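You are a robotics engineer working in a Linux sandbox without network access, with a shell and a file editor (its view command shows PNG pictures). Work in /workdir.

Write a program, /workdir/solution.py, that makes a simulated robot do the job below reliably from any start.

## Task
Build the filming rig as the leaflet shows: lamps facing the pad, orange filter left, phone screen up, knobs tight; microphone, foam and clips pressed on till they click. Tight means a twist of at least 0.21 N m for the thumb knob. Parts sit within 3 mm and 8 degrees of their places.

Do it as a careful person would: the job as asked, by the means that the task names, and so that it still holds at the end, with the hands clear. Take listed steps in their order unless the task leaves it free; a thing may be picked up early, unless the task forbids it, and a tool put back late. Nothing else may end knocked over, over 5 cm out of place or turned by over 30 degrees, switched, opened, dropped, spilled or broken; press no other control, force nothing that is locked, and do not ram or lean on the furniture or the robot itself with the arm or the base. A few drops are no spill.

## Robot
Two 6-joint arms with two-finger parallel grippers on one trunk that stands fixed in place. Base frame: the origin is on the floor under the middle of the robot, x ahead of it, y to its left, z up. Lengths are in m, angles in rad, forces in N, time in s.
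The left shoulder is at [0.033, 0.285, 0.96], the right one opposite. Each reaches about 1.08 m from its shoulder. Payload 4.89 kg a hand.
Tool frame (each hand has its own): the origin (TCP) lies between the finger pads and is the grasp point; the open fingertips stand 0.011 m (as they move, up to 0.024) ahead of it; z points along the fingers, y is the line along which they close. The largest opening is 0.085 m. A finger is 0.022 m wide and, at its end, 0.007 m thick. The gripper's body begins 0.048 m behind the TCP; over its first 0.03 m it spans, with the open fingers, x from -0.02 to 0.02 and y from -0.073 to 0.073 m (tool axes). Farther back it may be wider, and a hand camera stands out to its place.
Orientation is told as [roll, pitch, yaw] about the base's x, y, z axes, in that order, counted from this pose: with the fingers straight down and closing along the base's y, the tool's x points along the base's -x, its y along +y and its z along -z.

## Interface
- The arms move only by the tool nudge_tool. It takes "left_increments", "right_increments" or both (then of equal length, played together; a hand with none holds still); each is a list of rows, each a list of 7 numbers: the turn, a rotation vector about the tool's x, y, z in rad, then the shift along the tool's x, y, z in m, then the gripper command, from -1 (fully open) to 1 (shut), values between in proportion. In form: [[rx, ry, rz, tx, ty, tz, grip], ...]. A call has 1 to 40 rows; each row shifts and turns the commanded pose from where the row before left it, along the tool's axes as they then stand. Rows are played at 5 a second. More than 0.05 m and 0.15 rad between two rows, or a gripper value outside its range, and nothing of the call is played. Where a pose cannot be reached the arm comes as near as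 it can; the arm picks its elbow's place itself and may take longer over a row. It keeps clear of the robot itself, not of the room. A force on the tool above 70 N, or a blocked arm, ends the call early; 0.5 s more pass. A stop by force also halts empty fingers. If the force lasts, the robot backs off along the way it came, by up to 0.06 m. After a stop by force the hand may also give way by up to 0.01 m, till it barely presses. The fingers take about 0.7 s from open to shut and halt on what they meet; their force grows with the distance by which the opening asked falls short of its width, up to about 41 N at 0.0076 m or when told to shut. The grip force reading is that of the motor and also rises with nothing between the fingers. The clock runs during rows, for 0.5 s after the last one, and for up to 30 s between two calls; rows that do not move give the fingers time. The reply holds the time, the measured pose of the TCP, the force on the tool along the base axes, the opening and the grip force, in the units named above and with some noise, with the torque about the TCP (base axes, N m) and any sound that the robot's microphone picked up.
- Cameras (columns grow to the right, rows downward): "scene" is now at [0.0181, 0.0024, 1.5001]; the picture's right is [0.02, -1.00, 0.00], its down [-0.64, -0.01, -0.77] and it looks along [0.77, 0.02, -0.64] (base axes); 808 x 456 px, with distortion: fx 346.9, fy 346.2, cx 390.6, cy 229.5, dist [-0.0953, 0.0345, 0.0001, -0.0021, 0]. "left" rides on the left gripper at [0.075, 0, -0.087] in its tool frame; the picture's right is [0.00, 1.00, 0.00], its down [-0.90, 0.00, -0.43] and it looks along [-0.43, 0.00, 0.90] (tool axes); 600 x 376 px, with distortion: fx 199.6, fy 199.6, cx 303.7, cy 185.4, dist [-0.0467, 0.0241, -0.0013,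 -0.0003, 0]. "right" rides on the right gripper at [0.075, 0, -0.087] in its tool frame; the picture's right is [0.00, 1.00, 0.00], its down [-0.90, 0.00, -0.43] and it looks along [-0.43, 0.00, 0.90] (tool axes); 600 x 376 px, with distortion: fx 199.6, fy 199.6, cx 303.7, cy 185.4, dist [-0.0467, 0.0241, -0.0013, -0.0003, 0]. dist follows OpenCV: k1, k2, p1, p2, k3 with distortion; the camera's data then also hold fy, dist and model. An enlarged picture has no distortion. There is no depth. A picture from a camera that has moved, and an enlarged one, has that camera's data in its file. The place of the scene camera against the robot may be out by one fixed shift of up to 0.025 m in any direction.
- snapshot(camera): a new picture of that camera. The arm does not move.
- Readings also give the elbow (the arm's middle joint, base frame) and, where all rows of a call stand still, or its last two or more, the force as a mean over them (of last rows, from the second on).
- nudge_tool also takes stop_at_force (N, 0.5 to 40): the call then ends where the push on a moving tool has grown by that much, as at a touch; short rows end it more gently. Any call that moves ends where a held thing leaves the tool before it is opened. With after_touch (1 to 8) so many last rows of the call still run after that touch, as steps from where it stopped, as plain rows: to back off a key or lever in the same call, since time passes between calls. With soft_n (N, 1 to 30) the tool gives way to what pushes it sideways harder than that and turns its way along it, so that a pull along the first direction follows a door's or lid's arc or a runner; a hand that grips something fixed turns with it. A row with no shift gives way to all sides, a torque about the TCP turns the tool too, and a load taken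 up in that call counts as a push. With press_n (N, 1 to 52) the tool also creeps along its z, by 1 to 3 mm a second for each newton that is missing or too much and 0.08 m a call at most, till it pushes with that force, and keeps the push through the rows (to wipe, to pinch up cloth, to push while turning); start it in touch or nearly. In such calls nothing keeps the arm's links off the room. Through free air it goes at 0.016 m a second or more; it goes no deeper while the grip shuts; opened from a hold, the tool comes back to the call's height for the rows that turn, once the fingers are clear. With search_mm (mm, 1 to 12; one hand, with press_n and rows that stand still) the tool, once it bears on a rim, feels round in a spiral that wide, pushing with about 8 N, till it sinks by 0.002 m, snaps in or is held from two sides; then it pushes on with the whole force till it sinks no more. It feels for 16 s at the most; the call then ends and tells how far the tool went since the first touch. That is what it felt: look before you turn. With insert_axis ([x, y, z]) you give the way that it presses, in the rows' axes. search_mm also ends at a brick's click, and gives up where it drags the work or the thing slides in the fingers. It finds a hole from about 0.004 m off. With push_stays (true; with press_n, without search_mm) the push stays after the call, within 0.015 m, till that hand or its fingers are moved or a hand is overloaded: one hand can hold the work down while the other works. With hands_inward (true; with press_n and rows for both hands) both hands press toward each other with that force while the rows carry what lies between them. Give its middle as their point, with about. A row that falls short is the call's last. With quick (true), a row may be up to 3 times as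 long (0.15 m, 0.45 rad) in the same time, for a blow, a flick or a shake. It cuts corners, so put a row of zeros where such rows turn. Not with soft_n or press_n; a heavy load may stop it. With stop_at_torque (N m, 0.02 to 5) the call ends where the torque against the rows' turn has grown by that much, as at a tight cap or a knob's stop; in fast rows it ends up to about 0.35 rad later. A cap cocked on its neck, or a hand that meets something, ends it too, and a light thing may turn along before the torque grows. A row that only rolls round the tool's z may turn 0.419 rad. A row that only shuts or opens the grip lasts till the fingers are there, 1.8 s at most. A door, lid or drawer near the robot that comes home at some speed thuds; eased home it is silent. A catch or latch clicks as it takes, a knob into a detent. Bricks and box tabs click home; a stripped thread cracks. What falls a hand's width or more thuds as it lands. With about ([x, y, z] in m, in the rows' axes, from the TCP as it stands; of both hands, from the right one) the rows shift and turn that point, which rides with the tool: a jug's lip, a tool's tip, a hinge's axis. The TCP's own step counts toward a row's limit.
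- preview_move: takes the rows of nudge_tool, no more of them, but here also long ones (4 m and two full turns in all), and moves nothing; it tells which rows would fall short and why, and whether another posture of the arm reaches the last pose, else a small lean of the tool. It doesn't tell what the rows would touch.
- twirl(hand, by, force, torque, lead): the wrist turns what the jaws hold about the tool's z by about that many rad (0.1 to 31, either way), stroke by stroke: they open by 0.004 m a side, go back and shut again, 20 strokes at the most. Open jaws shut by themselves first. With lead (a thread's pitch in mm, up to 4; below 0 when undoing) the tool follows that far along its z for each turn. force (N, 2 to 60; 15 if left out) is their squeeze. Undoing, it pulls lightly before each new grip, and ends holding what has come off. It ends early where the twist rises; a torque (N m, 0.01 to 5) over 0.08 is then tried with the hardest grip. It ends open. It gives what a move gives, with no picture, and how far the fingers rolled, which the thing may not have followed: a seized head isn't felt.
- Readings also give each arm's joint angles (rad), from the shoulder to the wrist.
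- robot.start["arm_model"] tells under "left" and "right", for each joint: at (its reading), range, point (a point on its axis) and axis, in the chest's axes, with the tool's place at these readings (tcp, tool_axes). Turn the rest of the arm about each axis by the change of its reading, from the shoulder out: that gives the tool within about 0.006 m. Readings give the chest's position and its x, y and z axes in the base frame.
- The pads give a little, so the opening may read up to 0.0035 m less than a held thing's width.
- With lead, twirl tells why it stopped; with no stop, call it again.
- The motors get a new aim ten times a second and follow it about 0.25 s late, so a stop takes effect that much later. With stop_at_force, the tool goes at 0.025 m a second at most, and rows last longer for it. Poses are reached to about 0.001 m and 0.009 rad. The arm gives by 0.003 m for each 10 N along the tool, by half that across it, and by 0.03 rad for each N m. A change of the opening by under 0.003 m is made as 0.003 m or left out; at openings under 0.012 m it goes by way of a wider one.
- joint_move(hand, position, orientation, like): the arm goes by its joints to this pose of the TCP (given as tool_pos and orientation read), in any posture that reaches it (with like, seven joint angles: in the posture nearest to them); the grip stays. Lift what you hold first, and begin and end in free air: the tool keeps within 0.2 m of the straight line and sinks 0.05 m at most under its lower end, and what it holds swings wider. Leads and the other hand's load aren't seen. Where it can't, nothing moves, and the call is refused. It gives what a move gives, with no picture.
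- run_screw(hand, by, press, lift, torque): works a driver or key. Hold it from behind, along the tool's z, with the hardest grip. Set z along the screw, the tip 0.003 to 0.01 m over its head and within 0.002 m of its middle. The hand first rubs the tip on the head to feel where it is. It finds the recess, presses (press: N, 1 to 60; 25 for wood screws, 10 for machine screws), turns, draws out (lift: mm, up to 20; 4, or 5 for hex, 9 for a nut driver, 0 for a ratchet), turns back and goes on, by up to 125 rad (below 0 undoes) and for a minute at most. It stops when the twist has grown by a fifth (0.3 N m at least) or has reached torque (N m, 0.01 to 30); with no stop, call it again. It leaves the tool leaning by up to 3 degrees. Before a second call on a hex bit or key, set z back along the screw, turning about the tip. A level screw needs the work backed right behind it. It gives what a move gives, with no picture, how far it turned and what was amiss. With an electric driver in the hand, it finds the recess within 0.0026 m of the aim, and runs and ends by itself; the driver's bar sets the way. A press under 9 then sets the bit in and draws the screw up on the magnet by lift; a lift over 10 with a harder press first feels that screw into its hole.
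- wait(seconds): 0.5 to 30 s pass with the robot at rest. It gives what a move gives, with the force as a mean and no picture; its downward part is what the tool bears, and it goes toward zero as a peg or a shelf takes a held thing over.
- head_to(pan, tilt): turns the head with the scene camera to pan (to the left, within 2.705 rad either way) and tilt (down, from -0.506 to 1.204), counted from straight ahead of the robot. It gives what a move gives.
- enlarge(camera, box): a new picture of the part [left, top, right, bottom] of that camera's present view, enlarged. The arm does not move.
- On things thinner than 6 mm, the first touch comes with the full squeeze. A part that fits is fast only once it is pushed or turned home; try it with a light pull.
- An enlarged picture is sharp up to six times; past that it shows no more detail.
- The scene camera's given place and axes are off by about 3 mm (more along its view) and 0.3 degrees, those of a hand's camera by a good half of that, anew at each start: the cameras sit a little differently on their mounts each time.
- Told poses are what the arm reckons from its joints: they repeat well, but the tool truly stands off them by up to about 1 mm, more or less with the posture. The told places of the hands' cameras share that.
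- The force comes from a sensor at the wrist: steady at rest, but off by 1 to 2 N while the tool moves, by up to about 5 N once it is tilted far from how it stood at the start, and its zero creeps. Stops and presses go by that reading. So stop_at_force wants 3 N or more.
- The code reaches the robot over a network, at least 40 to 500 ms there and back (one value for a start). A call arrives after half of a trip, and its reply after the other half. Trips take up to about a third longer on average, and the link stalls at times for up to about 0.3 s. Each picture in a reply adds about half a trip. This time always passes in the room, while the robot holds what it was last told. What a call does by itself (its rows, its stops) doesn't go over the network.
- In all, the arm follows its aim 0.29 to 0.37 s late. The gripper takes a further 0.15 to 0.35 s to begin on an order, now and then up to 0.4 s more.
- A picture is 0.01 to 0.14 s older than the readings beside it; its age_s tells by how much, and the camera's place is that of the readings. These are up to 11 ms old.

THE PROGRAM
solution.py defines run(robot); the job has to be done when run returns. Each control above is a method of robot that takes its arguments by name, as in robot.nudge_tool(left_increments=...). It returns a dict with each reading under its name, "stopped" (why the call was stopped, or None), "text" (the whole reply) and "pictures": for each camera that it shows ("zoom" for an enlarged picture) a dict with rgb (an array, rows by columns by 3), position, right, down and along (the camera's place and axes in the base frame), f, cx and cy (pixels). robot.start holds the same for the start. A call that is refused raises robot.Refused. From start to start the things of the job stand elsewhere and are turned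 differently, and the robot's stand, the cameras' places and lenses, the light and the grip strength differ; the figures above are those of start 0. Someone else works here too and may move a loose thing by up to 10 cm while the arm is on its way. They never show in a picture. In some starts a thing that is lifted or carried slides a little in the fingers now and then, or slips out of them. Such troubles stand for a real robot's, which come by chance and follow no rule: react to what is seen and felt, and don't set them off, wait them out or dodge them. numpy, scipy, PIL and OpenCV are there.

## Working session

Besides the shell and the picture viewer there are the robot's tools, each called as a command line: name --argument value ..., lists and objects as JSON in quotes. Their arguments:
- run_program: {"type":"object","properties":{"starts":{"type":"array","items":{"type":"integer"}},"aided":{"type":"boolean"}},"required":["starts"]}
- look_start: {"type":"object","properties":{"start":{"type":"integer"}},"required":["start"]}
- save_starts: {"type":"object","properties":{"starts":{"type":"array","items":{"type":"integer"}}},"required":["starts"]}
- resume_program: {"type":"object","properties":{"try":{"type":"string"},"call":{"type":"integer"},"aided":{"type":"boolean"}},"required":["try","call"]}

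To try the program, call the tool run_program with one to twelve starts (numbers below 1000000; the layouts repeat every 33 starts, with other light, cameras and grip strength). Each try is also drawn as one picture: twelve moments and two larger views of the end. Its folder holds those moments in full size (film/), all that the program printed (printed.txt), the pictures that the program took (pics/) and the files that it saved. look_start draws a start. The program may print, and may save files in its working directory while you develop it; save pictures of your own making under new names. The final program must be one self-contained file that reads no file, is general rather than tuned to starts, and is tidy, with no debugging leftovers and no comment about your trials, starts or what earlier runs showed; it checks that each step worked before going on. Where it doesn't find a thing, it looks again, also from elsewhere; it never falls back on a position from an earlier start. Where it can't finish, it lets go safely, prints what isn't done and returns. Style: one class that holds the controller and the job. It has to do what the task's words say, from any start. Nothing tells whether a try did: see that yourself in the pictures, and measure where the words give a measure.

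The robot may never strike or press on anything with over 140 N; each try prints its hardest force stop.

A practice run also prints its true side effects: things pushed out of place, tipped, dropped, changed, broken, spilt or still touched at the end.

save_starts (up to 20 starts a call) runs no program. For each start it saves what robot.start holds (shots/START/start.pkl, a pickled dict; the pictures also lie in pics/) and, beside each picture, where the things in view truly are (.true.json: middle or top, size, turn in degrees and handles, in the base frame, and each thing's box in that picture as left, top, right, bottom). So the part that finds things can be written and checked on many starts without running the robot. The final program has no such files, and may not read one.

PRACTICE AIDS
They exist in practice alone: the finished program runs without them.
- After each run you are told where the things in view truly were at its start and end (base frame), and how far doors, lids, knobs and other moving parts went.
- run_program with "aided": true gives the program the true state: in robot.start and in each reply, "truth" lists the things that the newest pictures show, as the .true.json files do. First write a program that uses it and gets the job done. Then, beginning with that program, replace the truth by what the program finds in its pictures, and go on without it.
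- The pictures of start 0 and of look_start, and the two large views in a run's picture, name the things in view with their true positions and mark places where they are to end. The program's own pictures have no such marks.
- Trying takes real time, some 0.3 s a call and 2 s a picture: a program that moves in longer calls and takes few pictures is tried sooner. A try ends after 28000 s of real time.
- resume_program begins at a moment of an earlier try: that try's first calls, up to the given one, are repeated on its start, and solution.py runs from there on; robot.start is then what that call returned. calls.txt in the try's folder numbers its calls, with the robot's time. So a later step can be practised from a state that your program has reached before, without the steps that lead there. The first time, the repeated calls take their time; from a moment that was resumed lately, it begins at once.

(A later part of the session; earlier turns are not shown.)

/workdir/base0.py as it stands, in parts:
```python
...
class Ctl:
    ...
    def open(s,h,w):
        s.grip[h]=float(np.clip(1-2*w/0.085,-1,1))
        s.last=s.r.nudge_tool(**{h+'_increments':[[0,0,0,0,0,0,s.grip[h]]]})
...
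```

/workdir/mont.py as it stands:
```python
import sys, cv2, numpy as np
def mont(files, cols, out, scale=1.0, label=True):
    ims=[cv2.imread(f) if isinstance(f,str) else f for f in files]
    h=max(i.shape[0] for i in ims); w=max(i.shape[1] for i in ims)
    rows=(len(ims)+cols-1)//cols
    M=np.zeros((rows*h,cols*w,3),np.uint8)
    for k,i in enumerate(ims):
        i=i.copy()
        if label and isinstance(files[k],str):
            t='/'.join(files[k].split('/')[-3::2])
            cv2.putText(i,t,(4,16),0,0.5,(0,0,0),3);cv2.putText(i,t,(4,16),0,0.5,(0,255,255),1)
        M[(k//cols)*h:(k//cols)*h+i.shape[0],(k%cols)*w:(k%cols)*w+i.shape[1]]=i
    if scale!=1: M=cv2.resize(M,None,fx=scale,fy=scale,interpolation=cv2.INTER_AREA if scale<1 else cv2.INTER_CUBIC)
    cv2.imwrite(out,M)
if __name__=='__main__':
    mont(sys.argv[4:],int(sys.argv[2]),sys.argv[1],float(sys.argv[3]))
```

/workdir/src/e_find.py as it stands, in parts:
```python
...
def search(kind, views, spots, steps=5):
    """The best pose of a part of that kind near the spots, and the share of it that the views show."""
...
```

View /workdir/tmp/m.png

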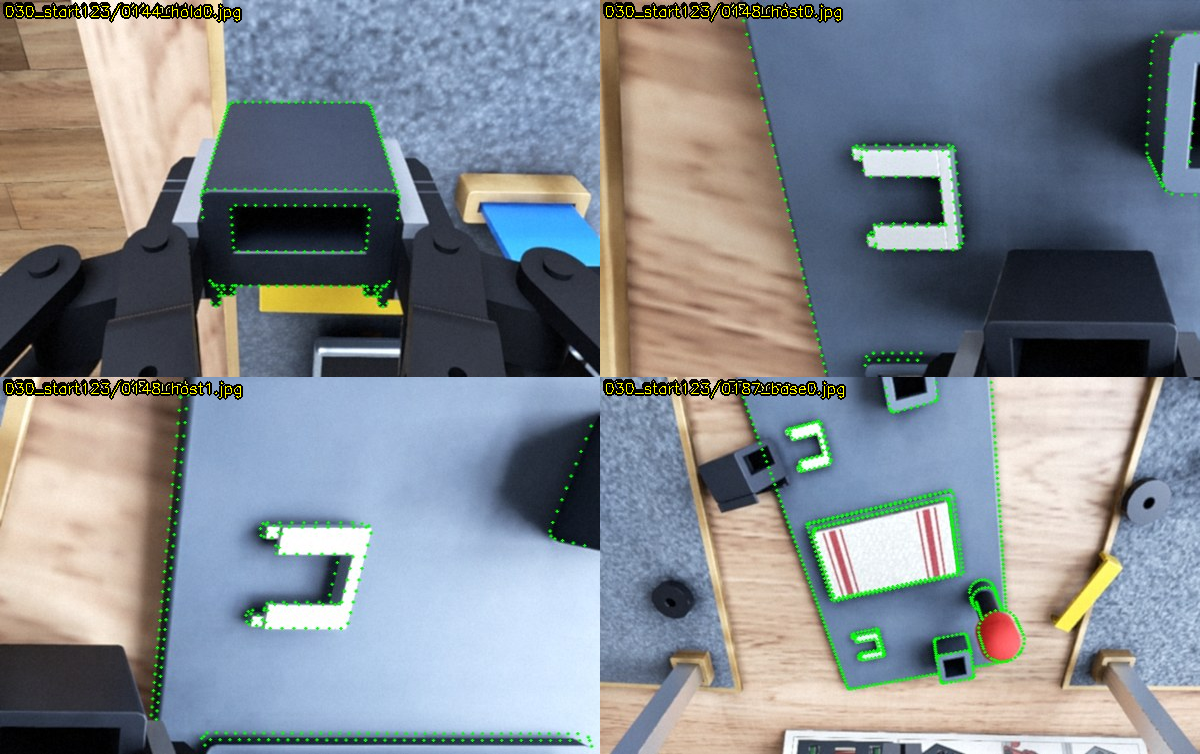

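```bash
cd /workdir; cat > tmp/t3.py <<'E'
import re,glob,numpy as np
big=[];n=0;F=[]
for f in sorted(glob.glob('logs/02[5-9]_*.log')+glob.glob('logs/03*_*.log')):
    n+=1; part=''; held=False; k=0
    for l in open(f):
        m=re.search(r'PLAN (.*?) [\d.]+ ',l)
        if m: part=m[1]; k=0
        m=re.search(r' hold \[.*?\] d \[(.*?)\] r \[(.*?)\]',l)
        if m:
            k+=1; d=np.array(m[1].split(),float); r=np.array(m[2].split(),float)
            if k>1 and (np.linalg.norm(d)>6 or np.linalg.norm(r)>8): big.append((f[5:-4],l.split()[0],part,k,d,r))
        m=re.search(r'play \w+ (\d+) \{\} miss .*? F \[(.*?)\]',l)
        if m and int(m[1])>5 and np.linalg.norm(np.array(m[2].split(),float))>8.5 and 'knob' not in part: F.append((f[5:-4],l.split()[0],part,m[1],m[2]))
print(n)
for b in big: print(*b)
print()
for x in F: print(*x)
E
python tmp/t3.py
```

```text
38
026_start1 719 left clip 2 [-1.   0.1  2.5] [-0.   8.  -0.1]
028_start17 835 phone 2 [4.3 0.  4.6] [-0.3 -0.6 -0.1]
028_start21 720 left clip 2 [ 5.8  0.  -6.4] [0.1 2.9 0. ]
028_start21 728 left clip 4 [-5.3 -0.   5.9] [ 0.1 -2.6 -0. ]
028_start22 115 foam 2 [-2.2  0.1  2. ] [-0.  10.4  0.1]
029_start19 727 left clip 2 [-4.2  0.   3.1] [ -0.5 -15.8  -0.3]
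029_start27 683 phone 2 [1.  0.3 7. ] [ 0.6 -1.4  0.1]
030_start130 722 phone 2 [3.  0.  6.2] [-0.4 -0.6  0.2]
030_start131 126 foam 2 [ 0.8 -0.1 -1.7] [-0.2  8.2 -0. ]

028_start13 511 bridge 7 -13.9  -6.9   4.1
028_start19 1234 right clip 6   0.2  -1.5 -18.3
028_start19 1235 right clip 8  0.8 -0.2 -9.7
028_start19 1237 right clip 8 -0.2  4.4 -9.1
028_start19 1239 right clip 25  0.6  0.6 -9.8
028_start19 1241 right clip 10  0.6 -0.1 -9.3
028_start19 1243 right clip 10  0.7  0.4 -9.5
028_start19 1245 right clip 12  0.5 -0.4 -9.6
028_start19 1247 right clip 16  1.4  0.8 -9.2
028_start19 1249 right clip 10  1.4  0.3 -9.7
028_start19 1251 right clip 6  0.3  0.1 -9.3
028_start19 1253 right clip 10  1.2 -0.5 -9.8
028_start19 1255 right clip 32  1.   0.4 -9.4
028_start19 1257 right clip 32  1.3  0.5 -8.8
030_start123 145 left lamp 25 -0.2  0.5 10.7
030_start123 149 left lamp 6  12.4 -20.2  17.9
```

run_program --starts '[133,134,137,138,140,141,142,144]'

```text
start 133: the program ran to its end; ended at 2269 s after 875 calls; force stops 0; side effects: none; picture: runs/031_start133/film.png
truly, at the start (base frame, m): rig base middle [0.86, 0.01, 0.76], turned -90.0 degrees; linen stage pad middle [0.932, 0.347, 0.754], turned -95.0 degrees; shoe lamp middle [0.686, 0.244, 0.772], turned -103.0 degrees; lamp battery middle [0.67, 0.372, 0.75], turned 174.0 degrees; orange lamp filter middle [0.808, 0.344, 0.774], turned -97.0 degrees; rig upright middle [0.952, 0.242, 0.834], turned -97.0 degrees; shoe lamp middle [0.748, -0.183, 0.772], turned -137.0 degrees; lamp battery middle [0.7, -0.291, 0.767], turned 5.0 degrees; blue lamp filter middle [0.796, -0.27, 0.774], turned -92.0 degrees; rig upright middle [0.954, -0.191, 0.834], turned -92.0 degrees; phone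 bridge middle [0.98, 0.414, 0.76], turned -4.0 degrees; phone middle [0.777, -0.375, 0.76], turned -2.0 degrees; microphone middle [0.937, -0.381, 0.792], turned -92.0 degrees; foam windshield middle [0.933, -0.247, 0.765], turned -37.0 degrees; thumb knob middle [0.823, 0.239, 0.757], turned -88.0 degrees; phone clip middle [0.754, 0.248, 0.753], turned -13.0 degrees
truly, at the end (base frame, m): rig base middle [0.86, 0.01, 0.76], turned -90.0 degrees; linen stage pad middle [0.85, 0.01, 0.756], turned -90.0 degrees; shoe lamp middle [0.81, 0.095, 0.774], turned -90.0 degrees; lamp battery middle [0.81, 0.101, 0.794], turned -90.0 degrees; orange lamp filter middle [0.81, 0.084, 0.788], turned 90.0 degrees; rig upright middle [0.89, 0.12, 0.836], turned 179.0 degrees; shoe lamp middle [0.81, -0.074, 0.774], turned 90.0 degrees; lamp battery middle [0.811, -0.08, 0.794], turned 90.0 degrees; blue lamp filter middle [0.811, -0.062, 0.788], turned -90.0 degrees; rig upright middle [0.89, -0.1, 0.836], turned -1.0 degrees; phone bridge middle [0.89, 0.01, 0.906], turned -90.0 degrees; phone middle [0.89, 0.01, 0.912], turned 91.0 degrees; microphone middle [0.924, -0.045, 0.794], turned -140.0 degrees; foam windshield middle [0.924, -0.045, 0.837], turned -94.0 degrees; thumb knob middle [0.89, 0.12, 0.917], turned -167.0 degrees; phone clip middle [0.89, 0.05, 0.913], turned -89.0 degrees
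The rig is built.

start 134: the program ran to its end; ended at 1888 s after 751 calls; force stops 0; side effects: none; picture: runs/031_start134/film.png
truly, at the start (base frame, m): rig base middle [0.763, 0.069, 0.76], turned -89.0 degrees; linen stage pad middle [0.877, 0.378, 0.754], turned -89.0 degrees; shoe lamp middle [0.663, 0.308, 0.772], turned -12.0 degrees; lamp battery middle [0.619, 0.402, 0.759], turned -123.0 degrees; orange lamp filter middle [0.753, 0.363, 0.774], turned -91.0 degrees; rig upright middle [0.907, 0.276, 0.834], turned -91.0 degrees; shoe lamp middle [0.679, -0.188, 0.772], turned -7.0 degrees; lamp battery middle [0.887, -0.278, 0.767], turned -111.0 degrees; blue lamp filter middle [0.745, -0.23, 0.774], turned -90.0 degrees; rig upright middle [0.9, -0.145, 0.834], turned -90.0 degrees; phone bridge middle [0.79, 0.477, 0.764], turned -1.0 degrees; phone middle [0.73, -0.335, 0.76], turned 0.0 degrees; microphone middle [0.89, -0.335, 0.792], turned -90.0 degrees; foam windshield middle [0.797, -0.437, 0.755], turned -131.0 degrees; thumb knob middle [0.829, 0.287, 0.757], turned 62.0 degrees; phone clip middle [0.926, 0.232, 0.753], turned -90.0 degrees
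truly, at the end (base frame, m): rig base middle [0.763, 0.069, 0.76], turned -89.0 degrees; linen stage pad middle [0.753, 0.069, 0.756], turned 91.0 degrees; shoe lamp middle [0.713, 0.153, 0.774], turned -89.0 degrees; lamp battery middle [0.713, 0.159, 0.794], turned -90.0 degrees; orange lamp filter middle [0.713, 0.141, 0.788], turned 91.0 degrees; rig upright middle [0.792, 0.18, 0.836], turned 179.0 degrees; shoe lamp middle [0.715, -0.017, 0.774], turned 91.0 degrees; lamp battery middle [0.715, -0.023, 0.794], turned -89.0 degrees; blue lamp filter middle [0.714, -0.005, 0.788], turned -89.0 degrees; rig upright middle [0.795, -0.04, 0.836], turned -91.0 degrees; phone bridge middle [0.794, 0.07, 0.906], turned -89.0 degrees; phone middle [0.795, 0.07, 0.912], turned -89.0 degrees; microphone middle [0.828, 0.015, 0.794], turned -169.0 degrees; foam windshield middle [0.828, 0.015, 0.837], turned -152.0 degrees; thumb knob middle [0.792, 0.18, 0.917], turned -101.0 degrees; phone clip middle [0.794, 0.11, 0.913], turned 91.0 degrees
The rig is built.

start 137: the program ran to its end; ended at 1752 s after 676 calls; force stops 0; side effects: none; picture: runs/031_start137/film.png
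truly, at the start (base frame, m): rig base middle [0.838, 0.083, 0.76], turned 165.0 degrees; linen stage pad middle [0.915, 0.439, 0.754], turned -87.0 degrees; shoe lamp middle [0.708, 0.37, 0.772], turned 68.0 degrees; lamp battery middle [0.993, 0.518, 0.759], turned 1.0 degrees; orange lamp filter middle [0.793, 0.421, 0.774], turned -89.0 degrees; rig upright middle [0.948, 0.338, 0.834], turned -89.0 degrees; shoe lamp middle [0.677, -0.152, 0.772], turned 10.0 degrees; lamp battery middle [0.879, -0.302, 0.767], turned 100.0 degrees; blue lamp filter middle [0.795, -0.18, 0.774], turned -90.0 degrees; rig upright middle [0.95, -0.095, 0.834], turned -90.0 degrees; phone bridge middle [0.756, 0.507, 0.761], turned -166.0 degrees; phone middle [0.78, -0.285, 0.76], turned 0.0 degrees; microphone middle [0.94, -0.285, 0.792], turned -90.0 degrees; foam windshield middle [0.983, -0.269, 0.765], turned 144.0 degrees; thumb knob middle [0.791, 0.322, 0.757], turned 50.0 degrees; phone clip middle [0.907, 0.333, 0.757], turned -176.0 degrees
truly, at the end (base frame, m): rig base middle [0.838, 0.083, 0.76], turned 165.0 degrees; linen stage pad middle [0.84, 0.093, 0.756], turned -15.0 degrees; shoe lamp middle [0.932, 0.11, 0.774], turned 166.0 degrees; lamp battery middle [0.939, 0.108, 0.794], turned -14.0 degrees; orange lamp filter middle [0.92, 0.113, 0.788], turned -14.0 degrees; rig upright middle [0.981, 0.44, 0.834], turned -75.0 degrees; shoe lamp middle [0.768, 0.152, 0.774], turned -15.0 degrees; lamp battery middle [0.763, 0.154, 0.794], turned -15.0 degrees; blue lamp filter middle [0.78, 0.149, 0.788], turned 165.0 degrees; rig upright middle [0.724, 0.082, 0.836], turned -105.0 degrees; phone bridge middle [0.754, 0.554, 0.76], turned -151.0 degrees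; phone middle [0.78, -0.285, 0.76], turned 0.0 degrees; microphone middle [0.768, 0.035, 0.794], turned 88.0 degrees; foam windshield middle [0.768, 0.035, 0.837], turned 19.0 degrees; thumb knob middle [0.832, 0.385, 0.757], turned 66.0 degrees; phone clip middle [0.941, 0.424, 0.757], turned -162.0 degrees
Not done, as no grip serves: left upright, bridge, left knob, right knob, phone, left clip, right clip.

start 138: the program ran to its end; ended at 1914 s after 739 calls; force stops 0; side effects: none; picture: runs/031_start138/film.png
truly, at the start (base frame, m): rig base middle [0.797, 0.046, 0.76], turned -90.0 degrees; linen stage pad middle [0.871, 0.364, 0.754], turned -86.0 degrees; shoe lamp middle [0.697, 0.292, 0.772], turned 83.0 degrees; lamp battery middle [0.632, 0.278, 0.767], turned -124.0 degrees; orange lamp filter middle [0.748, 0.343, 0.774], turned -88.0 degrees; rig upright middle [0.906, 0.263, 0.834], turned -88.0 degrees; shoe lamp middle [0.626, -0.152, 0.772], turned -69.0 degrees; lamp battery middle [0.655, -0.417, 0.753], turned 9.0 degrees; blue lamp filter middle [0.745, -0.23, 0.774], turned -90.0 degrees; rig upright middle [0.9, -0.145, 0.834], turned -90.0 degrees; phone bridge middle [0.928, 0.452, 0.759], turned -21.0 degrees; phone middle [0.73, -0.335, 0.76], turned 0.0 degrees; microphone middle [0.89, -0.335, 0.792], turned -90.0 degrees; foam windshield middle [0.972, -0.368, 0.755], turned 96.0 degrees; thumb knob middle [0.764, 0.292, 0.757], turned -36.0 degrees; phone clip middle [0.669, 0.362, 0.757], turned 85.0 degrees
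truly, at the end (base frame, m): rig base middle [0.797, 0.046, 0.76], turned -90.0 degrees; linen stage pad middle [0.787, 0.047, 0.756], turned 90.0 degrees; shoe lamp middle [0.746, 0.131, 0.774], turned -85.0 degrees; lamp battery middle [0.745, 0.137, 0.794], turned -85.0 degrees; orange lamp filter middle [0.747, 0.119, 0.788], turned 95.0 degrees; rig upright middle [0.826, 0.156, 0.836], turned -91.0 degrees; shoe lamp middle [0.747, -0.039, 0.774], turned 90.0 degrees; lamp battery middle [0.747, -0.046, 0.794], turned 90.0 degrees; blue lamp filter middle [0.748, -0.027, 0.788], turned -90.0 degrees; rig upright middle [0.827, -0.064, 0.836], turned -91.0 degrees; phone bridge middle [0.827, 0.046, 0.906], turned 91.0 degrees; phone middle [0.827, 0.046, 0.912], turned 91.0 degrees; microphone middle [0.861, -0.008, 0.794], turned -179.0 degrees; foam windshield middle [0.861, -0.008, 0.837], turned 52.0 degrees; thumb knob middle [0.826, 0.156, 0.917], turned -124.0 degrees; phone clip middle [0.827, 0.086, 0.913], turned -90.0 degrees
The rig is built.

start 140: the program ran to its end; ended at 1837 s after 753 calls; force stops 0; side effects: none; picture: runs/031_start140/film.png
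truly, at the start (base frame, m): rig base middle [0.762, 0.102, 0.76], turned 23.0 degrees; linen stage pad middle [0.878, 0.406, 0.754], turned -92.0 degrees; shoe lamp middle [0.646, 0.347, 0.772], turned 153.0 degrees; lamp battery middle [0.616, 0.428, 0.759], turned -108.0 degrees; orange lamp filter middle [0.755, 0.398, 0.774], turned -94.0 degrees; rig upright middle [0.903, 0.302, 0.834], turned -94.0 degrees; shoe lamp middle [0.643, -0.12, 0.772], turned 59.0 degrees; lamp battery middle [0.883, -0.235, 0.767], turned -100.0 degrees; blue lamp filter middle [0.745, -0.18, 0.774], turned -90.0 degrees; rig upright middle [0.9, -0.095, 0.834], turned -90.0 degrees; phone bridge middle [0.817, 0.513, 0.764], turned 8.0 degrees; phone middle [0.73, -0.285, 0.76], turned 0.0 degrees; microphone middle [0.89, -0.285, 0.792], turned -90.0 degrees; foam windshield middle [0.641, -0.064, 0.765], turned -84.0 degrees; thumb knob middle [0.735, 0.313, 0.757], turned 8.0 degrees; phone clip middle [0.844, 0.306, 0.757], turned -147.0 degrees
truly, at the end (base frame, m): rig base middle [0.762, 0.102, 0.76], turned 23.0 degrees; linen stage pad middle [0.766, 0.093, 0.756], turned -157.0 degrees; shoe lamp middle [0.859, 0.09, 0.774], turned -157.0 degrees; lamp battery middle [0.865, 0.093, 0.794], turned 23.0 degrees; orange lamp filter middle [0.715, 0.028, 0.788], turned -157.0 degrees; rig upright middle [0.851, 0.173, 0.836], turned -157.0 degrees; shoe lamp middle [0.704, 0.023, 0.774], turned 23.0 degrees; lamp battery middle [0.698, 0.02, 0.794], turned -157.0 degrees; blue lamp filter middle [0.848, 0.085, 0.788], turned 23.0 degrees; rig upright middle [0.65, 0.087, 0.836], turned -68.0 degrees; phone bridge middle [0.751, 0.13, 0.906], turned 23.0 degrees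; phone middle [0.75, 0.13, 0.912], turned 23.0 degrees; microphone middle [0.788, 0.183, 0.794], turned 14.0 degrees; foam windshield middle [0.788, 0.183, 0.837], turned -123.0 degrees; thumb knob middle [0.851, 0.174, 0.917], turned 6.0 degrees; phone clip middle [0.787, 0.146, 0.913], turned -157.0 degrees
The rig is built.

start 141: the program ran to its end; ended at 2017 s after 815 calls; force stops 0; side effects: none; picture: runs/031_start141/film.png
truly, at the start (base frame, m): rig base middle [0.805, 0.058, 0.76], turned 86.0 degrees; linen stage pad middle [0.87, 0.385, 0.754], turned -83.0 degrees; shoe lamp middle [0.642, 0.307, 0.772], turned 8.0 degrees; lamp battery middle [0.653, 0.197, 0.745], turned 17.0 degrees; orange lamp filter middle [0.749, 0.358, 0.774], turned -85.0 degrees; rig upright middle [0.91, 0.286, 0.834], turned -85.0 degrees; shoe lamp middle [0.625, -0.175, 0.772], turned 140.0 degrees; lamp battery middle [0.83, -0.367, 0.767], turned 176.0 degrees; blue lamp filter middle [0.745, -0.23, 0.774], turned -90.0 degrees; rig upright middle [0.9, -0.145, 0.834], turned -90.0 degrees; phone bridge middle [0.774, 0.474, 0.764], turned 5.0 degrees; phone middle [0.73, -0.335, 0.76], turned 0.0 degrees; microphone middle [0.89, -0.335, 0.792], turned -90.0 degrees; foam windshield middle [0.949, -0.364, 0.761], turned -52.0 degrees; thumb knob middle [0.747, 0.269, 0.757], turned 132.0 degrees; phone clip middle [0.838, 0.295, 0.757], turned 86.0 degrees
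truly, at the end (base frame, m): rig base middle [0.805, 0.059, 0.76], turned 86.0 degrees; linen stage pad middle [0.815, 0.058, 0.756], turned -94.0 degrees; shoe lamp middle [0.86, 0.139, 0.774], turned -94.0 degrees; lamp battery middle [0.861, 0.146, 0.794], turned 86.0 degrees; orange lamp filter middle [0.849, -0.017, 0.788], turned -94.0 degrees; rig upright middle [0.783, 0.17, 0.836], turned -5.0 degrees; shoe lamp middle [0.849, -0.029, 0.774], turned 86.0 degrees; lamp battery middle [0.848, -0.035, 0.794], turned 86.0 degrees; blue lamp filter middle [0.859, 0.128, 0.788], turned 86.0 degrees; rig upright middle [0.768, -0.049, 0.836], turned -4.0 degrees; phone bridge middle [0.775, 0.06, 0.906], turned 86.0 degrees; phone middle [0.776, 0.06, 0.912], turned 86.0 degrees; microphone middle [0.745, 0.118, 0.794], turned -3.0 degrees; foam windshield middle [0.745, 0.118, 0.837], turned 89.0 degrees; thumb knob middle [0.783, 0.17, 0.917], turned 137.0 degrees; phone clip middle [0.778, 0.1, 0.913], turned 86.0 degrees
The rig is built.

start 142: the program ran to its end; ended at 1801 s after 722 calls; force stops 0; side effects: none; picture: runs/031_start142/film.png
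truly, at the start (base frame, m): rig base middle [0.758, 0.077, 0.76], turned 24.0 degrees; linen stage pad middle [0.868, 0.367, 0.754], turned -88.0 degrees; shoe lamp middle [0.702, 0.285, 0.772], turned -117.0 degrees; lamp battery middle [0.667, 0.37, 0.767], turned 33.0 degrees; orange lamp filter middle [0.745, 0.35, 0.774], turned -90.0 degrees; rig upright middle [0.9, 0.265, 0.834], turned -90.0 degrees; shoe lamp middle [0.595, -0.066, 0.76], turned -142.0 degrees; lamp battery middle [0.681, -0.189, 0.767], turned -69.0 degrees; blue lamp filter middle [0.745, -0.23, 0.774], turned -90.0 degrees; rig upright middle [0.9, -0.145, 0.834], turned -90.0 degrees; phone bridge middle [0.78, 0.464, 0.764], turned 0.0 degrees; phone middle [0.73, -0.335, 0.76], turned 0.0 degrees; microphone middle [0.89, -0.335, 0.792], turned -90.0 degrees; foam windshield middle [0.942, -0.102, 0.761], turned -102.0 degrees; thumb knob middle [0.765, 0.263, 0.757], turned -57.0 degrees; phone clip middle [0.836, 0.268, 0.757], turned 38.0 degrees
truly, at the end (base frame, m): rig base middle [0.758, 0.077, 0.76], turned 24.0 degrees; linen stage pad middle [0.762, 0.067, 0.756], turned -156.0 degrees; shoe lamp middle [0.855, 0.065, 0.774], turned -156.0 degrees; lamp battery middle [0.861, 0.068, 0.794], turned -156.0 degrees; orange lamp filter middle [0.711, 0.002, 0.788], turned -156.0 degrees; rig upright middle [0.846, 0.149, 0.836], turned -157.0 degrees; shoe lamp middle [0.7, -0.003, 0.774], turned 24.0 degrees; lamp battery middle [0.694, -0.006, 0.794], turned -156.0 degrees; blue lamp filter middle [0.844, 0.06, 0.788], turned 24.0 degrees; rig upright middle [0.645, 0.061, 0.836], turned -157.0 degrees; phone bridge middle [0.746, 0.105, 0.907], turned 24.0 degrees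; phone middle [0.746, 0.105, 0.913], turned 24.0 degrees; microphone middle [0.783, 0.157, 0.794], turned -37.0 degrees; foam windshield middle [0.783, 0.157, 0.837], turned -74.0 degrees; thumb knob middle [0.846, 0.149, 0.917], turned -21.0 degrees; phone clip middle [0.783, 0.121, 0.913], turned -156.0 degrees
The rig is built.

start 144: the program ran to its end; ended at 1954 s after 792 calls; force stops 0; side effects: none; picture: runs/031_start144/film.png
truly, at the start (base frame, m): rig base middle [0.822, 0.007, 0.76], turned 3.0 degrees; linen stage pad middle [0.935, 0.308, 0.754], turned -86.0 degrees; shoe lamp middle [0.749, 0.188, 0.772], turned 172.0 degrees; lamp battery middle [0.911, 0.229, 0.767], turned -17.0 degrees; orange lamp filter middle [0.813, 0.287, 0.774], turned -88.0 degrees; rig upright middle [0.97, 0.207, 0.834], turned -88.0 degrees; shoe lamp middle [0.689, -0.203, 0.772], turned -143.0 degrees; lamp battery middle [0.94, -0.176, 0.767], turned -87.0 degrees; blue lamp filter middle [0.79, -0.279, 0.774], turned -99.0 degrees; rig upright middle [0.956, -0.218, 0.834], turned -99.0 degrees; phone bridge middle [0.807, 0.391, 0.761], turned -21.0 degrees; phone middle [0.759, -0.38, 0.76], turned -9.0 degrees; microphone middle [0.917, -0.405, 0.792], turned -99.0 degrees; foam windshield middle [0.922, -0.265, 0.765], turned -106.0 degrees; thumb knob middle [0.828, 0.181, 0.757], turned -119.0 degrees; phone clip middle [0.906, 0.174, 0.757], turned 94.0 degrees
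truly, at the end (base frame, m): rig base middle [0.822, 0.007, 0.76], turned 3.0 degrees; linen stage pad middle [0.823, -0.003, 0.756], turned -177.0 degrees; shoe lamp middle [0.91, -0.037, 0.774], turned -177.0 degrees; lamp battery middle [0.916, -0.037, 0.794], turned 3.0 degrees; orange lamp filter middle [0.753, -0.046, 0.788], turned -177.0 degrees; rig upright middle [0.93, 0.044, 0.836], turned -88.0 degrees; shoe lamp middle [0.741, -0.047, 0.774], turned 3.0 degrees; lamp battery middle [0.734, -0.047, 0.794], turned 3.0 degrees; blue lamp filter middle [0.898, -0.038, 0.788], turned -177.0 degrees; rig upright middle [0.71, 0.031, 0.836], turned -177.0 degrees; phone bridge middle [0.82, 0.038, 0.906], turned -177.0 degrees; phone middle [0.82, 0.038, 0.912], turned 3.0 degrees; microphone middle [0.873, 0.074, 0.794], turned 32.0 degrees; foam windshield middle [0.873, 0.074, 0.837], turned -89.0 degrees; thumb knob middle [0.93, 0.044, 0.917], turned -6.0 degrees; phone clip middle [0.86, 0.04, 0.913], turned -177.0 degrees
The rig is built.
```

```bash
cd /workdir; grep -v -E "play|settle|RESULT|checkpoint|shares|peek" logs/031_start137.log | awk '$1>300' | cut -c1-190 | head -90; grep -E "TROUBLE" logs/031_*.log | cut -c10-100
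```

```text
 308   695 inspect blue filter support 0.98 of [0.98 0.98] [0.82 0.82] d [ 3.4 -1.3 -0.2] r [-0.1  0.1 -0.1] at [ 795. -181.  774.] up [-0.  0.  1.] low 747.7
 308   695 PLAN blue filter 1.31 right True tilt [14.89 15.13] w 34.90
 311   702 pick blue filter right gap 54.9 support 1.00 d [-0.8 -0.5 -0. ] r [-0. -0. -0.]
 317   714 hold [1. 1.] d [ 0.8 -0.1  0.5] r [0.1 0.5 0. ] open 34.8 1 
 322   729 host lamp 2 support 0.96 d [-1.34  0.89 -0.03] r [ 0.05  0.04 -0.01] lean [-0.09 -0.04]
 324   731 hold [1. 1.] d [-0.2  0.   0.2] r [ 0.1 -0.3  0.1] open 34.8 4 
 333   747 IN short 36.5 off [ 0.5 -0.3 36.5] r [ 0.2 -0.   0.1] F [ 0.2 -0.7  1.2]
 334   763 IN searched short -0.9 off [ 5.2  0.1 -0.9] r [ 0.5 -1.9 -0. ] F [0.4 0.2 7.2]
 342   787 PUSHED 7 [-0.2  1.6 -0.5]
 343   788 PRESSED right lamp -3.13
 348   800 inspect upright support 0.76 of [0.76 0.76] [0.44 0.45] d [-0.9 -0.8  0.7] r [-0.1  0.1  1. ] at [948. 338. 835.] up [-0. -0.  1.] low 748.7
 348   800 TROUBLE it is not where it was
 380   866 rig [0.66 0.67] d [ 0.1  0.9 -0.8] r [-0.2 -0.2 -0.3]
 384   894 base 0.69 d [-0.3  0.1 -0.1] r [ 0.  -0.  -0.1] at [837.  83. 761.] up [ 0. -0.  1.] low 740.6
 384   894   recheck bridge 0.84 0.77 d [-0.5  0.   0.1] r [0.5 0.  0.1]
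 384   894   recheck phone 0.84 0.75 d [-0.3 -0.3 -0. ] r [ 0.2 -0.5 -0.1]
 384   894   recheck upright 0.93 0.55 d [ 0.8 -1.8  0.1] r [-0.4  0.1  0.1]
 384   894   recheck clip 0.95 0.94 d [ 0.2 -0.1  0. ] r [ 0.  -0.2  0.3]
 384   894   recheck clip 0.88 0.83 d [ 0.1  0.2 -0.1] r [ 0.   0.  -0.1]
 384   894   recheck knob 0.91 0.74 d [-0.3 -0.3  0.1] r [-0.3  0.1 -0. ]
 384   894   recheck knob 0.76 0.56 d [-0.2  0.2  0.1] r [-0.1 -0.1 -0. ]
 384   894   recheck upright 0.40 0.12 d [-1.1  1.1  0. ] r [-0.5 -0.5  0. ]
 384   894   recheck upright 0.28 0.06 d [1.  0.9 0. ] r [-0.2  0.2  0.2]
 384   894 stock upright at [981. 504. 768.] up [-0.06  0.99  0.13] low 746.0 
 389   930 inspect upright support 0.85 of [0.85 0.84] [0.55 0.55] d [ 1.1 -1.2 -1.2] r [ 0.1  0.3 -1. ] at [948. -96. 833.] up [-0.01  0.    1.  ] low 746.7
 389   930 PLAN right upright 0.29 right True tilt [14.67 14.78] w 19.70
 392   940 pick upright right gap 39.7 support 0.93 d [2.8 0.3 0.2] r [-0.1  0.3  0.2]
 397   949 hold [0.97 0.97] d [-0.2 -0.2 -0.2] r [ 0.2  0.2 -0.1] open 19.9 1 
 401   956 host base 2 support 0.93 d [ 0.71 -0.32 -0.18] r [-0.02 -0.21 -0.09] lean [-0.02 -0.15]
 403   958 hold [0.95 0.95] d [ 0.1  0.1 -0.1] r [-0.1 -0.  -0. ] open 19.9 4 
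 411   977 IN short -1.4 off [ 0.  -0.2 -1.4] r [ 0.2 -0.  -0. ] F [ 0.4 -0.5  1.2]
 419   996 inspect upright support 0.59 of [0.52 0.52 0.53 0.5  0.57 0.59] [0.28 0.31 0.31 0.29 0.33 0.36] d [  4.  -78.5 -10.6] r [171.8   5.6   5.3] at [985. 426. 757.] up [-0.   -1.    0.
 419   996 TROUBLE it is not where it was
 451  1069 rig [0.67 0.68] d [ 1.5 -0.6 -1.5] r [-0.1  0.  -0.2]
 455  1092 base 0.69 d [-0.1  0.6 -0. ] r [-0.   0.   0.1] at [838.  84. 761.] up [ 0. -0.  1.] low 741.2
 455  1092   recheck bridge 0.90 0.86 d [ 0.1 -0.1  0.1] r [-0.1  0.1 -0.1]
 455  1092   recheck phone 0.82 0.72 d [0.1 0.5 0. ] r [-0.2  0.5  0.2]
 455  1092   recheck clip 0.96 0.95 d [-0.2  0.1  0. ] r [ 0.1 -0.3  0.1]
 455  1092   recheck clip 0.78 0.70 d [-0.1 -0.1 -0.2] r [-0.  0.  0.]
 455  1092   recheck knob 0.93 0.83 d [-0.1 -0.1  0.1] r [-0.  -0.1  0.1]
 455  1092   recheck knob 0.83 0.69 d [-0.1 -0.1 -0. ] r [-0.   0.1  0. ]
 455  1092   recheck upright 0.26 0.00 d [-0.  -0.9  0. ] r [ 0.7 -0.3 -0. ]
 455  1092 stock upright at [984. 439. 758.] up [1.   0.06 0.  ] low 747.4 
 459  1112 inspect upright support 0.53 of [0.41 0.53 0.44 0.46 0.45 0.44] [0.18 0.29 0.24 0.25 0.23 0.25] d [ 6.3 14.1 -3.3] r [-1.4 15.8  0. ] at [991. 453. 755.] up [ 0.98 -0.21 -0.02] lo
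 459  1112 TROUBLE it is not where it was
 491  1186 rig [0.75 0.73] d [ 0.8 -0.7 -1.2] r [-0.1  0.   0. ]
 495  1218 base 0.72 d [-1.9  0.9 -0.1] r [-0.   0.  -0.1] at [837.  84. 761.] up [ 0. -0.  1.] low 741.5
 501  1231   recheck bridge 0.83 0.75 d [-0.2  0.2  0. ] r [1.  0.  0.1]
 501  1231   recheck phone 0.92 0.85 d [3.  0.2 0.4] r [-1.1  0.2 -0.3]
 501  1231   recheck clip 0.95 0.93 d [ 0.1 -0.2 -0.1] r [-0.  -0.2 -0. ]
 501  1231   recheck clip 0.94 0.91 d [0.2 0.6 0.1] r [-0.2 -0.1  0.1]
 501  1231   recheck knob 0.90 0.73 d [-0.2 -0.3 -0. ] r [-0.1 -0.1  0. ]
 501  1231   recheck knob 0.89 0.70 d [ 2.6  0.6 -0. ] r [-0.1  0.2  0. ]
 501  1231   recheck upright 0.37 0.13 d [-0.9  0.3 -0. ] r [-0.2 -0.4 -0.1]
 501  1231 stock upright at [983. 463. 763.] up [-0.  1.  0.] low 753.2 
 505  1260 inspect upright support 0.57 of [0.49 0.63 0.64 0.6  0.57 0.57] [0.08 0.27 0.31 0.25 0.25 0.33] d [19.5 63.  -5.1] r [-178.1  -25.     0.3] at [1002.  526.  758.] up [ 0. -1. -0.]
 505  1260 TROUBLE it is not where it was
 537  1340 rig [0.69 0.65] d [-0.1 -1.3 -1.5] r [-0.1 -0.1  0. ]
 541  1370 base 0.76 d [-1.   1.3 -0.1] r [0. 0. 0.] at [836.  85. 762.] up [ 0. -0.  1.] low 741.4
 541  1370   recheck bridge 0.48 0.00 d [0.3 0.7 0. ] r [-0.2  0.2 -1.2]
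 541  1370   recheck phone 0.73 0.65 d [-0.2 -0.8 -0.1] r [ 0.6  0.  -0.5]
 541  1370   recheck clip 0.55 0.00 d [ 0.4 -0.7 -0. ] r [-0.1 -0.  -1.8]
 541  1370   recheck clip 0.91 0.88 d [-0.1  0.3  0. ] r [-0.1  0.   0. ]
 541  1370   recheck knob 0.28 0.00 d [ 0.9  0.1 -0. ] r [0.  0.1 0. ]
 541  1370   recheck knob 0.75 0.61 d [-0.2 -0.2 -0. ] r [-0.1  0.  -0. ]
 541  1370 stock bridge at [753. 554. 765.] up [-0.03  0.19  0.98] low 750.6 d [-2.2 46.5  6.8] r [ 5.6  3.1 14.7]
 541  1370   recheck upright 0.44 0.15 d [0.  0.3 0. ] r [-0.1 -0.  -0.1]
 541  1370 stock upright at [1016.  323.  755.] up [-0.97 -0.23 -0.08] low 737.5 
 541  1370 stock clip at [938. 425. 757.] up [-0. -0.  1.] low 747.9 d [32.5 91.3 -0.1] r [   0.   -0. -165.]
 541  1370 stock knob at [960.  69. 756.] up [0.99 0.09 0.15] low 740.0 d [ 169.4 -253.5   -1.3] r [ 99.7  11.9 108.1]
 545  1406 inspect upright support 0.86 of [0.62 0.58 0.61 0.57 0.55 0.86] [0.34 0.3  0.36 0.33 0.32 0.56] d [ 25.  -35.4   0.7] r [-129.4    0.   119. ] at [1041.  287.  755.] up [-0.15  0.
 549  1423 inspect knob support 0.52 of [0.26 0.32 0.52 0.49 0.37 0.25] [0.12 0.16 0.32 0.29 0.2  0.14] d [ 0.8 -1.5 -4.7] r [-15.5  -3.1  -2.2] at [961.  68. 751.] up [0.91 0.32 0.26] low 7
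 549  1423 TROUBLE it is not where it was
 581  1492 rig [0.82 0.83] d [ 2.7 -0.8 -1.4] r [-0.1 -0.1 -0. ]
 585  1519 base 0.80 d [-2.1 -0.8 -0.1] r [0.  0.  0.2] at [836.  83. 761.] up [ 0. -0.  1.] low 741.2
 585  1519   recheck bridge 0.84 0.81 d [-0.7  0.3 -0.1] r [-0.3 -0.4 -0.6]
 585  1519   recheck phone 0.76 0.68 d [0.8 0.2 0.3] r [ 0.1  0.2 -0.2]
 585  1519   recheck upright 0.69 0.28 d [-3.4 -0.7 -0.1] r [-0.3 -0.7  0.9]
 585  1519   recheck clip 0.89 0.86 d [2.2 0.  0.1] r [ 0.1 -0.1  0.1]
 585  1519   recheck clip 0.89 0.85 d [-0.6  0.9  0. ] r [-0.   0.1 -0.1]
 585  1519   recheck knob 0.95 0.82 d [2.4 0.6 0. ] r [-0.1  0.1 -0. ]
 585  1519 stock upright at [1041.  287.  755.] up [-0.15  0.99 -0.03] low 741.8 d [0. 0. 0.] r [0. 0. 0.]
 585  1519 stock knob at [832. 386. 757.] up [-0. -0.  1.] low 748.0 
 589  1531 inspect upright support 0.78 of [0.78 0.75] [0.46 0.46] d [-1.  -0.6  0.3] r [-0.1 -2.1  0. ] at [1040.  287.  756.] up [-0.11  0.99 -0.03] low 742.7
 589  1531 TROUBLE no grip serves
 593  1537 inspect upright support 0.77 of [0.57 0.77] [0.35 0.42] d [-3.2 29.2 -4.3] r [  0.8 -96.2  -1.5] at [1037.  316.  751.] up [1.   0.01 0.01] low 740.5
 593  1537 TROUBLE no grip serves
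 625  1602 rig [0.76 0.75] d [ 2.3  0.3 -1.4] r [-0.2 -0.1 -0.3]
 629  1630 base 0.77 d [-2.1  2.  -0.1] r [0.  0.  0.1] at [836.  85. 762.] up [ 0. -0.  1.] low 741.4
 629  1630   recheck bridge 0.89 0.84 d [-0.1 -0.9 -0.1] r [ 0.1 -0.1 -0.2]
start133.log: 221   559 TROUBLE it slipped out of the fingers
start133.log: 780  2051 TROUBLE it has to be gripped anew
start133.log: 840  2188 TROUBLE it has to be gripped anew
start134.log: 159   406 TROUBLE it is not where it was
start137.log: 348   800 TROUBLE it is not where it was
start137.log: 419   996 TROUBLE it is not where it was
start137.log: 459  1112 TROUBLE it is not where it was
start137.log: 505  1260 TROUBLE it is not where it was
start137.log: 549  1423 TROUBLE it is not where it was
start137.log: 589  1531 TROUBLE no grip serves
start137.log: 593  1537 TROUBLE no grip serves
start137.log: 633  1641 TROUBLE no grip serves
start137.log: 634  1646 TROUBLE the arm was held up on its way
start137.log: 674  1744 TROUBLE no grip serves
```

```bash
cd /workdir; export OMP_NUM_THREADS=1 PYTHONPATH=.:$PYTHONPATH; awk '$1>=501 && $1<=508' logs/031_start137.log | grep play | cut -c1-160; cat > tmp/t3.py <<'E'
import re,glob,numpy as np,collections
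D=collections.defaultdict(list)
for f in sorted(glob.glob('logs/02[6-9]_*.log')+glob.glob('logs/03*_*.log')):
    L=open(f).read().split('\n')
    for i,l in enumerate(L):
        m=re.search(r'inspect (.*?) support ([\d.]+) of \[(.*?)\] \[(.*?)\] d \[(.*?)\] r \[(.*?)\]',l)
        if m:
            d=np.linalg.norm(np.array(m[5].split(),float))
            D[m[1]].append((max(map(float,m[4].split())),float(m[2]),round(d,1),'T' if 'not where' in L[i+1] else '',f[9:-4],l.split()[0]))
for k,v in D.items():
    v.sort(); print(k,len(v),'median',v[len(v)//2][:2]); print('    ',[x for x in v if x[0]<0.55][:22] if k!='upright' else [x for x in v if x[0]<.5])
E
python tmp/t3.py | sed "s/np.float64//g; s/'//g"; python mont.py tmp/m.png 2 1 runs/031_start137/ov/0348_inspect[01].jpg runs/031_start137/ov/0545_inspect[01].jpg
```

```text
 502  1255    play left 16 {} miss [-0.7  0.7  1.1] [ 0.  -0.1 -0.1] F [ 0.1  1.6 -0.9] open 0.0 
 504  1260    play left 20 {} miss [ 0.4  0.1 -0.1] [ 0.1  0.1 -0. ] F [-0.4  0.3 -0.3] open 0.0 
 506  1275    play left 29 {} miss [ 0.4 -0.9 -1.1] [ 0.3 -0.   0.3] F [-0.5  0.9 -0.3] open 0.0 
 507  1279    play right 16 {} miss [-0.5  0.6  0.1] [-0.2  0.2  0.3] F [-0.2 -0.9 -1.1] open 35.3 
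pad 48 median (0.89, 0.98)
     []
microphone 45 median (0.81, 0.94)
     [(0.39, 0.69, (153.0), , start4, 920)]
foam 55 median (0.9, 0.91)
     [(0.0, 0.4, (13.8), T, start4, 767), (0.0, 0.96, (0.4), T, start4, 873), (0.42, 0.61, (21.0), , start4, 815), (0.44, 0.65, (25.8), , start4, 807), (0.46, 1.0, (2.8), , start4, 862), (0.47, 0.7, (2.7), , start4, 811)]
lamp 105 median (0.79, 0.96)
     [(0.14, 0.34, (23.8), T, start143, 509), (0.14, 0.67, (12.7), T, start13, 223), (0.15, 0.37, (31.8), T, start143, 273), (0.18, 0.45, (35.2), T, start143, 393), (0.21, 0.35, (19.1), T, start143, 549), (0.22, 0.41, (39.4), T, start143, 313), (0.22, 0.47, (47.7), T, start143, 433), (0.22, 0.65, (14.9), T, start8, 163), (0.25, 0.48, (1.8), T, start143, 353), (0.27, 0.62, (41.3), T, start16, 149), (0.38, 0.76, (1.4), T, start134, 159), (0.49, 0.83, (1.5), , start143, 149), (0.54, 0.77, (2.3), , start4, 162), (0.54, 0.78, (1.3), , start143, 243)]
battery 102 median (0.9, 0.94)
     []
blue filter 43 median (0.8, 0.97)
     []
orange filter 44 median (0.76, 0.94)
     [(0.18, 0.58, (7.1), T, start14, 258)]
upright 101 median (0.64, 0.9)
     [(0.29, 0.53, (15.8), T, start137, 459), (0.33, 0.57, (66.1), T, start137, 505), (0.36, 0.59, (79.3), T, start137, 419), (0.38, 0.79, (14.1), , start19, 1411), (0.41, 0.7, (21.8), , start19, 1456), (0.42, 0.77, (29.7), , start137, 593), (0.42, 0.82, (94.3), , start19, 1310), (0.44, 0.73, (20.2), , start19, 1544), (0.45, 0.75, (14.0), , start137, 674), (0.45, 0.76, (1.4), T, start137, 348), (0.45, 0.76, (2.4), , start4, 391), (0.46, 0.77, (3.2), , start19, 1354), (0.46, 0.78, (1.2), , start137, 589), (0.48, 0.74, (87.6), , start19, 1367)]
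bridge 63 median (0.82, 0.87)
     []
knob 88 median (0.84, 0.97)
     [(0.0, 0.42, (1.3), T, start15, 402), (0.0, 0.5, (10.4), T, start2, 505), (0.32, 0.52, (5.0), T, start137, 549), (0.42, 0.81, (7.6), T, start45, 702), (0.49, 0.68, (0.9), , start4, 415), (0.49, 0.69, (3.1), , start4, 477)]
phone 47 median (0.84, 0.87)
     []
clip 100 median (0.86, 0.95)
     []
```

View /workdir/tmp/m.png

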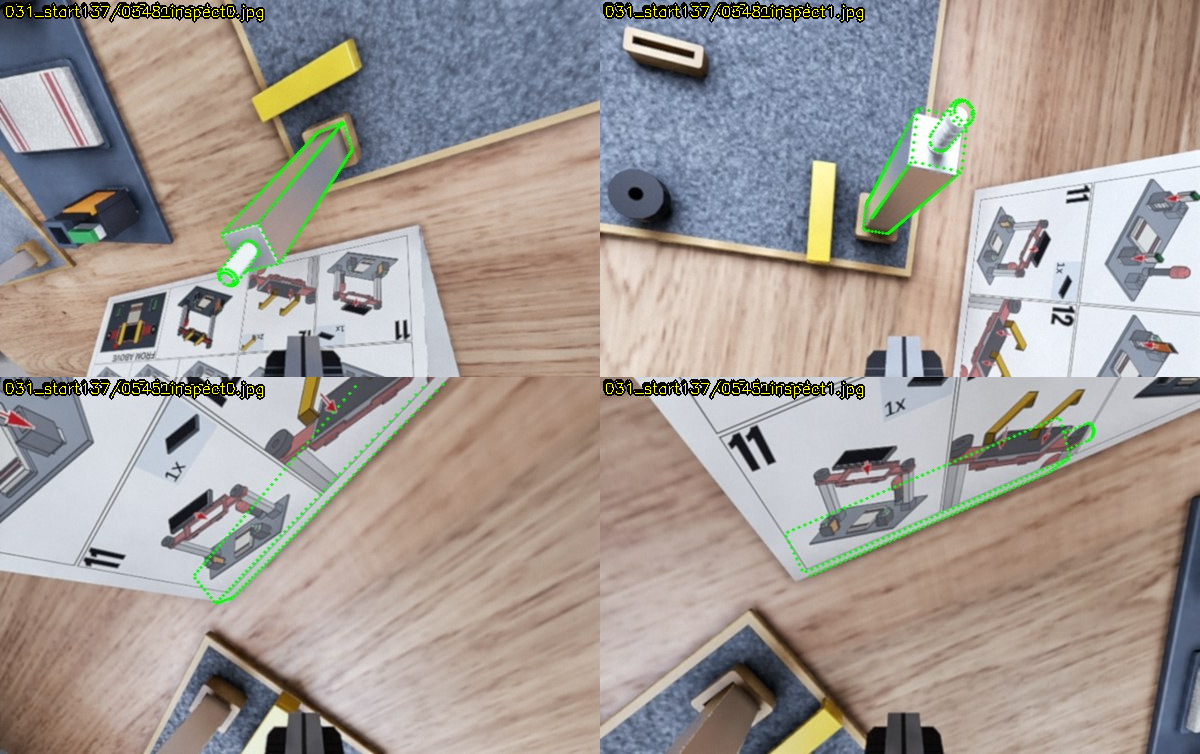

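```bash
cd /workdir; f=$(grep -l "inspect orange filter support 0.58" logs/02*_start14.log); echo $f; grep -v -E "play|settle|RESULT|checkpoint|shares|peek" $f | awk '$1>=250 && $1<=310' | cut -c1-170; grep -h -B1 "TROUBLE it is not where" logs/02[5-9]*.log logs/03*.log | grep -E "inspect|pick" | awk '{print $3,$4}' | sort | uniq -c
```

```text
logs/027_start14.log
 250   612 IN short -1.2 off [ 0.2  0.2 -1.2] r [-0.1  0.1  0. ] F [ 0.5 -1.4 -0.4]
 258   631 inspect orange filter support 0.58 of [0.56 0.44 0.43 0.39 0.49 0.58] [0.   0.   0.   0.   0.   0.18] d [-1.2  1.8 -6.8] r [  0.9 129.5 123.4] at [683. 294. 76
 258   631 TROUBLE it is not where it was
 290   708 rig [0.64 0.64] d [-1.3 -0.8 -1.1] r [ 0.   0.1 -0.7]
 294   733 base 0.85 d [-1.  -0.6  0.1] r [-0.  0. -0.] at [845.  62. 761.] up [0. 0. 1.] low 741.4
 294   733   recheck bridge 0.90 0.82 d [-0.   0.2 -0.1] r [ 0.2  0.  -0. ]
 294   733   recheck phone 0.71 0.57 d [ 0.9  0.9 -0. ] r [ 0.2 -0.3 -0.1]
 294   733   recheck blue filter 0.70 0.36 d [ 1.1 -1.1 -0. ] r [ 0.4  0.1 -0.1]
 294   733   recheck upright 0.91 0.61 d [ 1.1 -1.7  0. ] r [-0.2  0.1 -0.6]
 294   733   recheck upright 0.93 0.64 d [0.5 0.4 0. ] r [0.  0.2 0.2]
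 294   733   recheck clip 0.82 0.77 d [ 0.9 -0.1  0.1] r [ 0.2 -0.1  0.4]
 294   733   recheck clip 0.64 0.37 d [ 0.6 -1.6  0. ] r [0.1 0.5 0.2]
 294   733   recheck knob 0.86 0.73 d [0.1 0.9 0.1] r [-0.1 -0.   0. ]
 294   733   recheck knob 0.79 0.63 d [0.1 0.  0. ] r [ 0.  0. -0.]
 294   733   recheck orange filter 0.56 0.00 d [ 1.1 -0.8  0. ] r [0.1 0.2 0.1]
 294   733 stock orange filter at [806. 346. 774.] up [-0.  0.  1.] low 748.1 
 294   733 stock blue filter at [ 791. -229.  774.] up [ 0. -0.  1.] low 748.0 d [0. 0. 0.] r [0. 0. 0.]
 294   733 stock clip at [668. 256. 756.] up [1. 0. 0.] low 748.0 d [0. 0. 0.] r [0. 0. 0.]
 298   758 inspect orange filter support 0.96 of [0.96 0.96] [0.7  0.73] d [-0.7 -0.4 -0.3] r [ 0.5  0.2 -0.1] at [805. 345. 774.] up [0.01 0.   1.  ] low 747.8
 298   758 PLAN orange filter 0.82 left True tilt [0.56 0.47] w 34.90
 301   770 pick orange filter left gap 54.9 support 0.97 d [ 0.2  0.7 -0. ] r [-0.1 -0.1  0.1]
 306   779 hold [1. 1.] d [ 0.2  0.1 -0. ] r [-0.1  0.5 -0.1] open 34.7 1 
 310   790 host lamp 2 support 0.94 d [ 0.43 -0.25 -0.03] r [ 0.1  -0.11  0.  ] lean [0.08 0.33]
      2 inspect foam
      4 inspect knob
     11 inspect lamp
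      1 inspect orange
      4 inspect upright
      2 pick battery
      1 pick foam
      2 pick lamp
      5 pick upright
```

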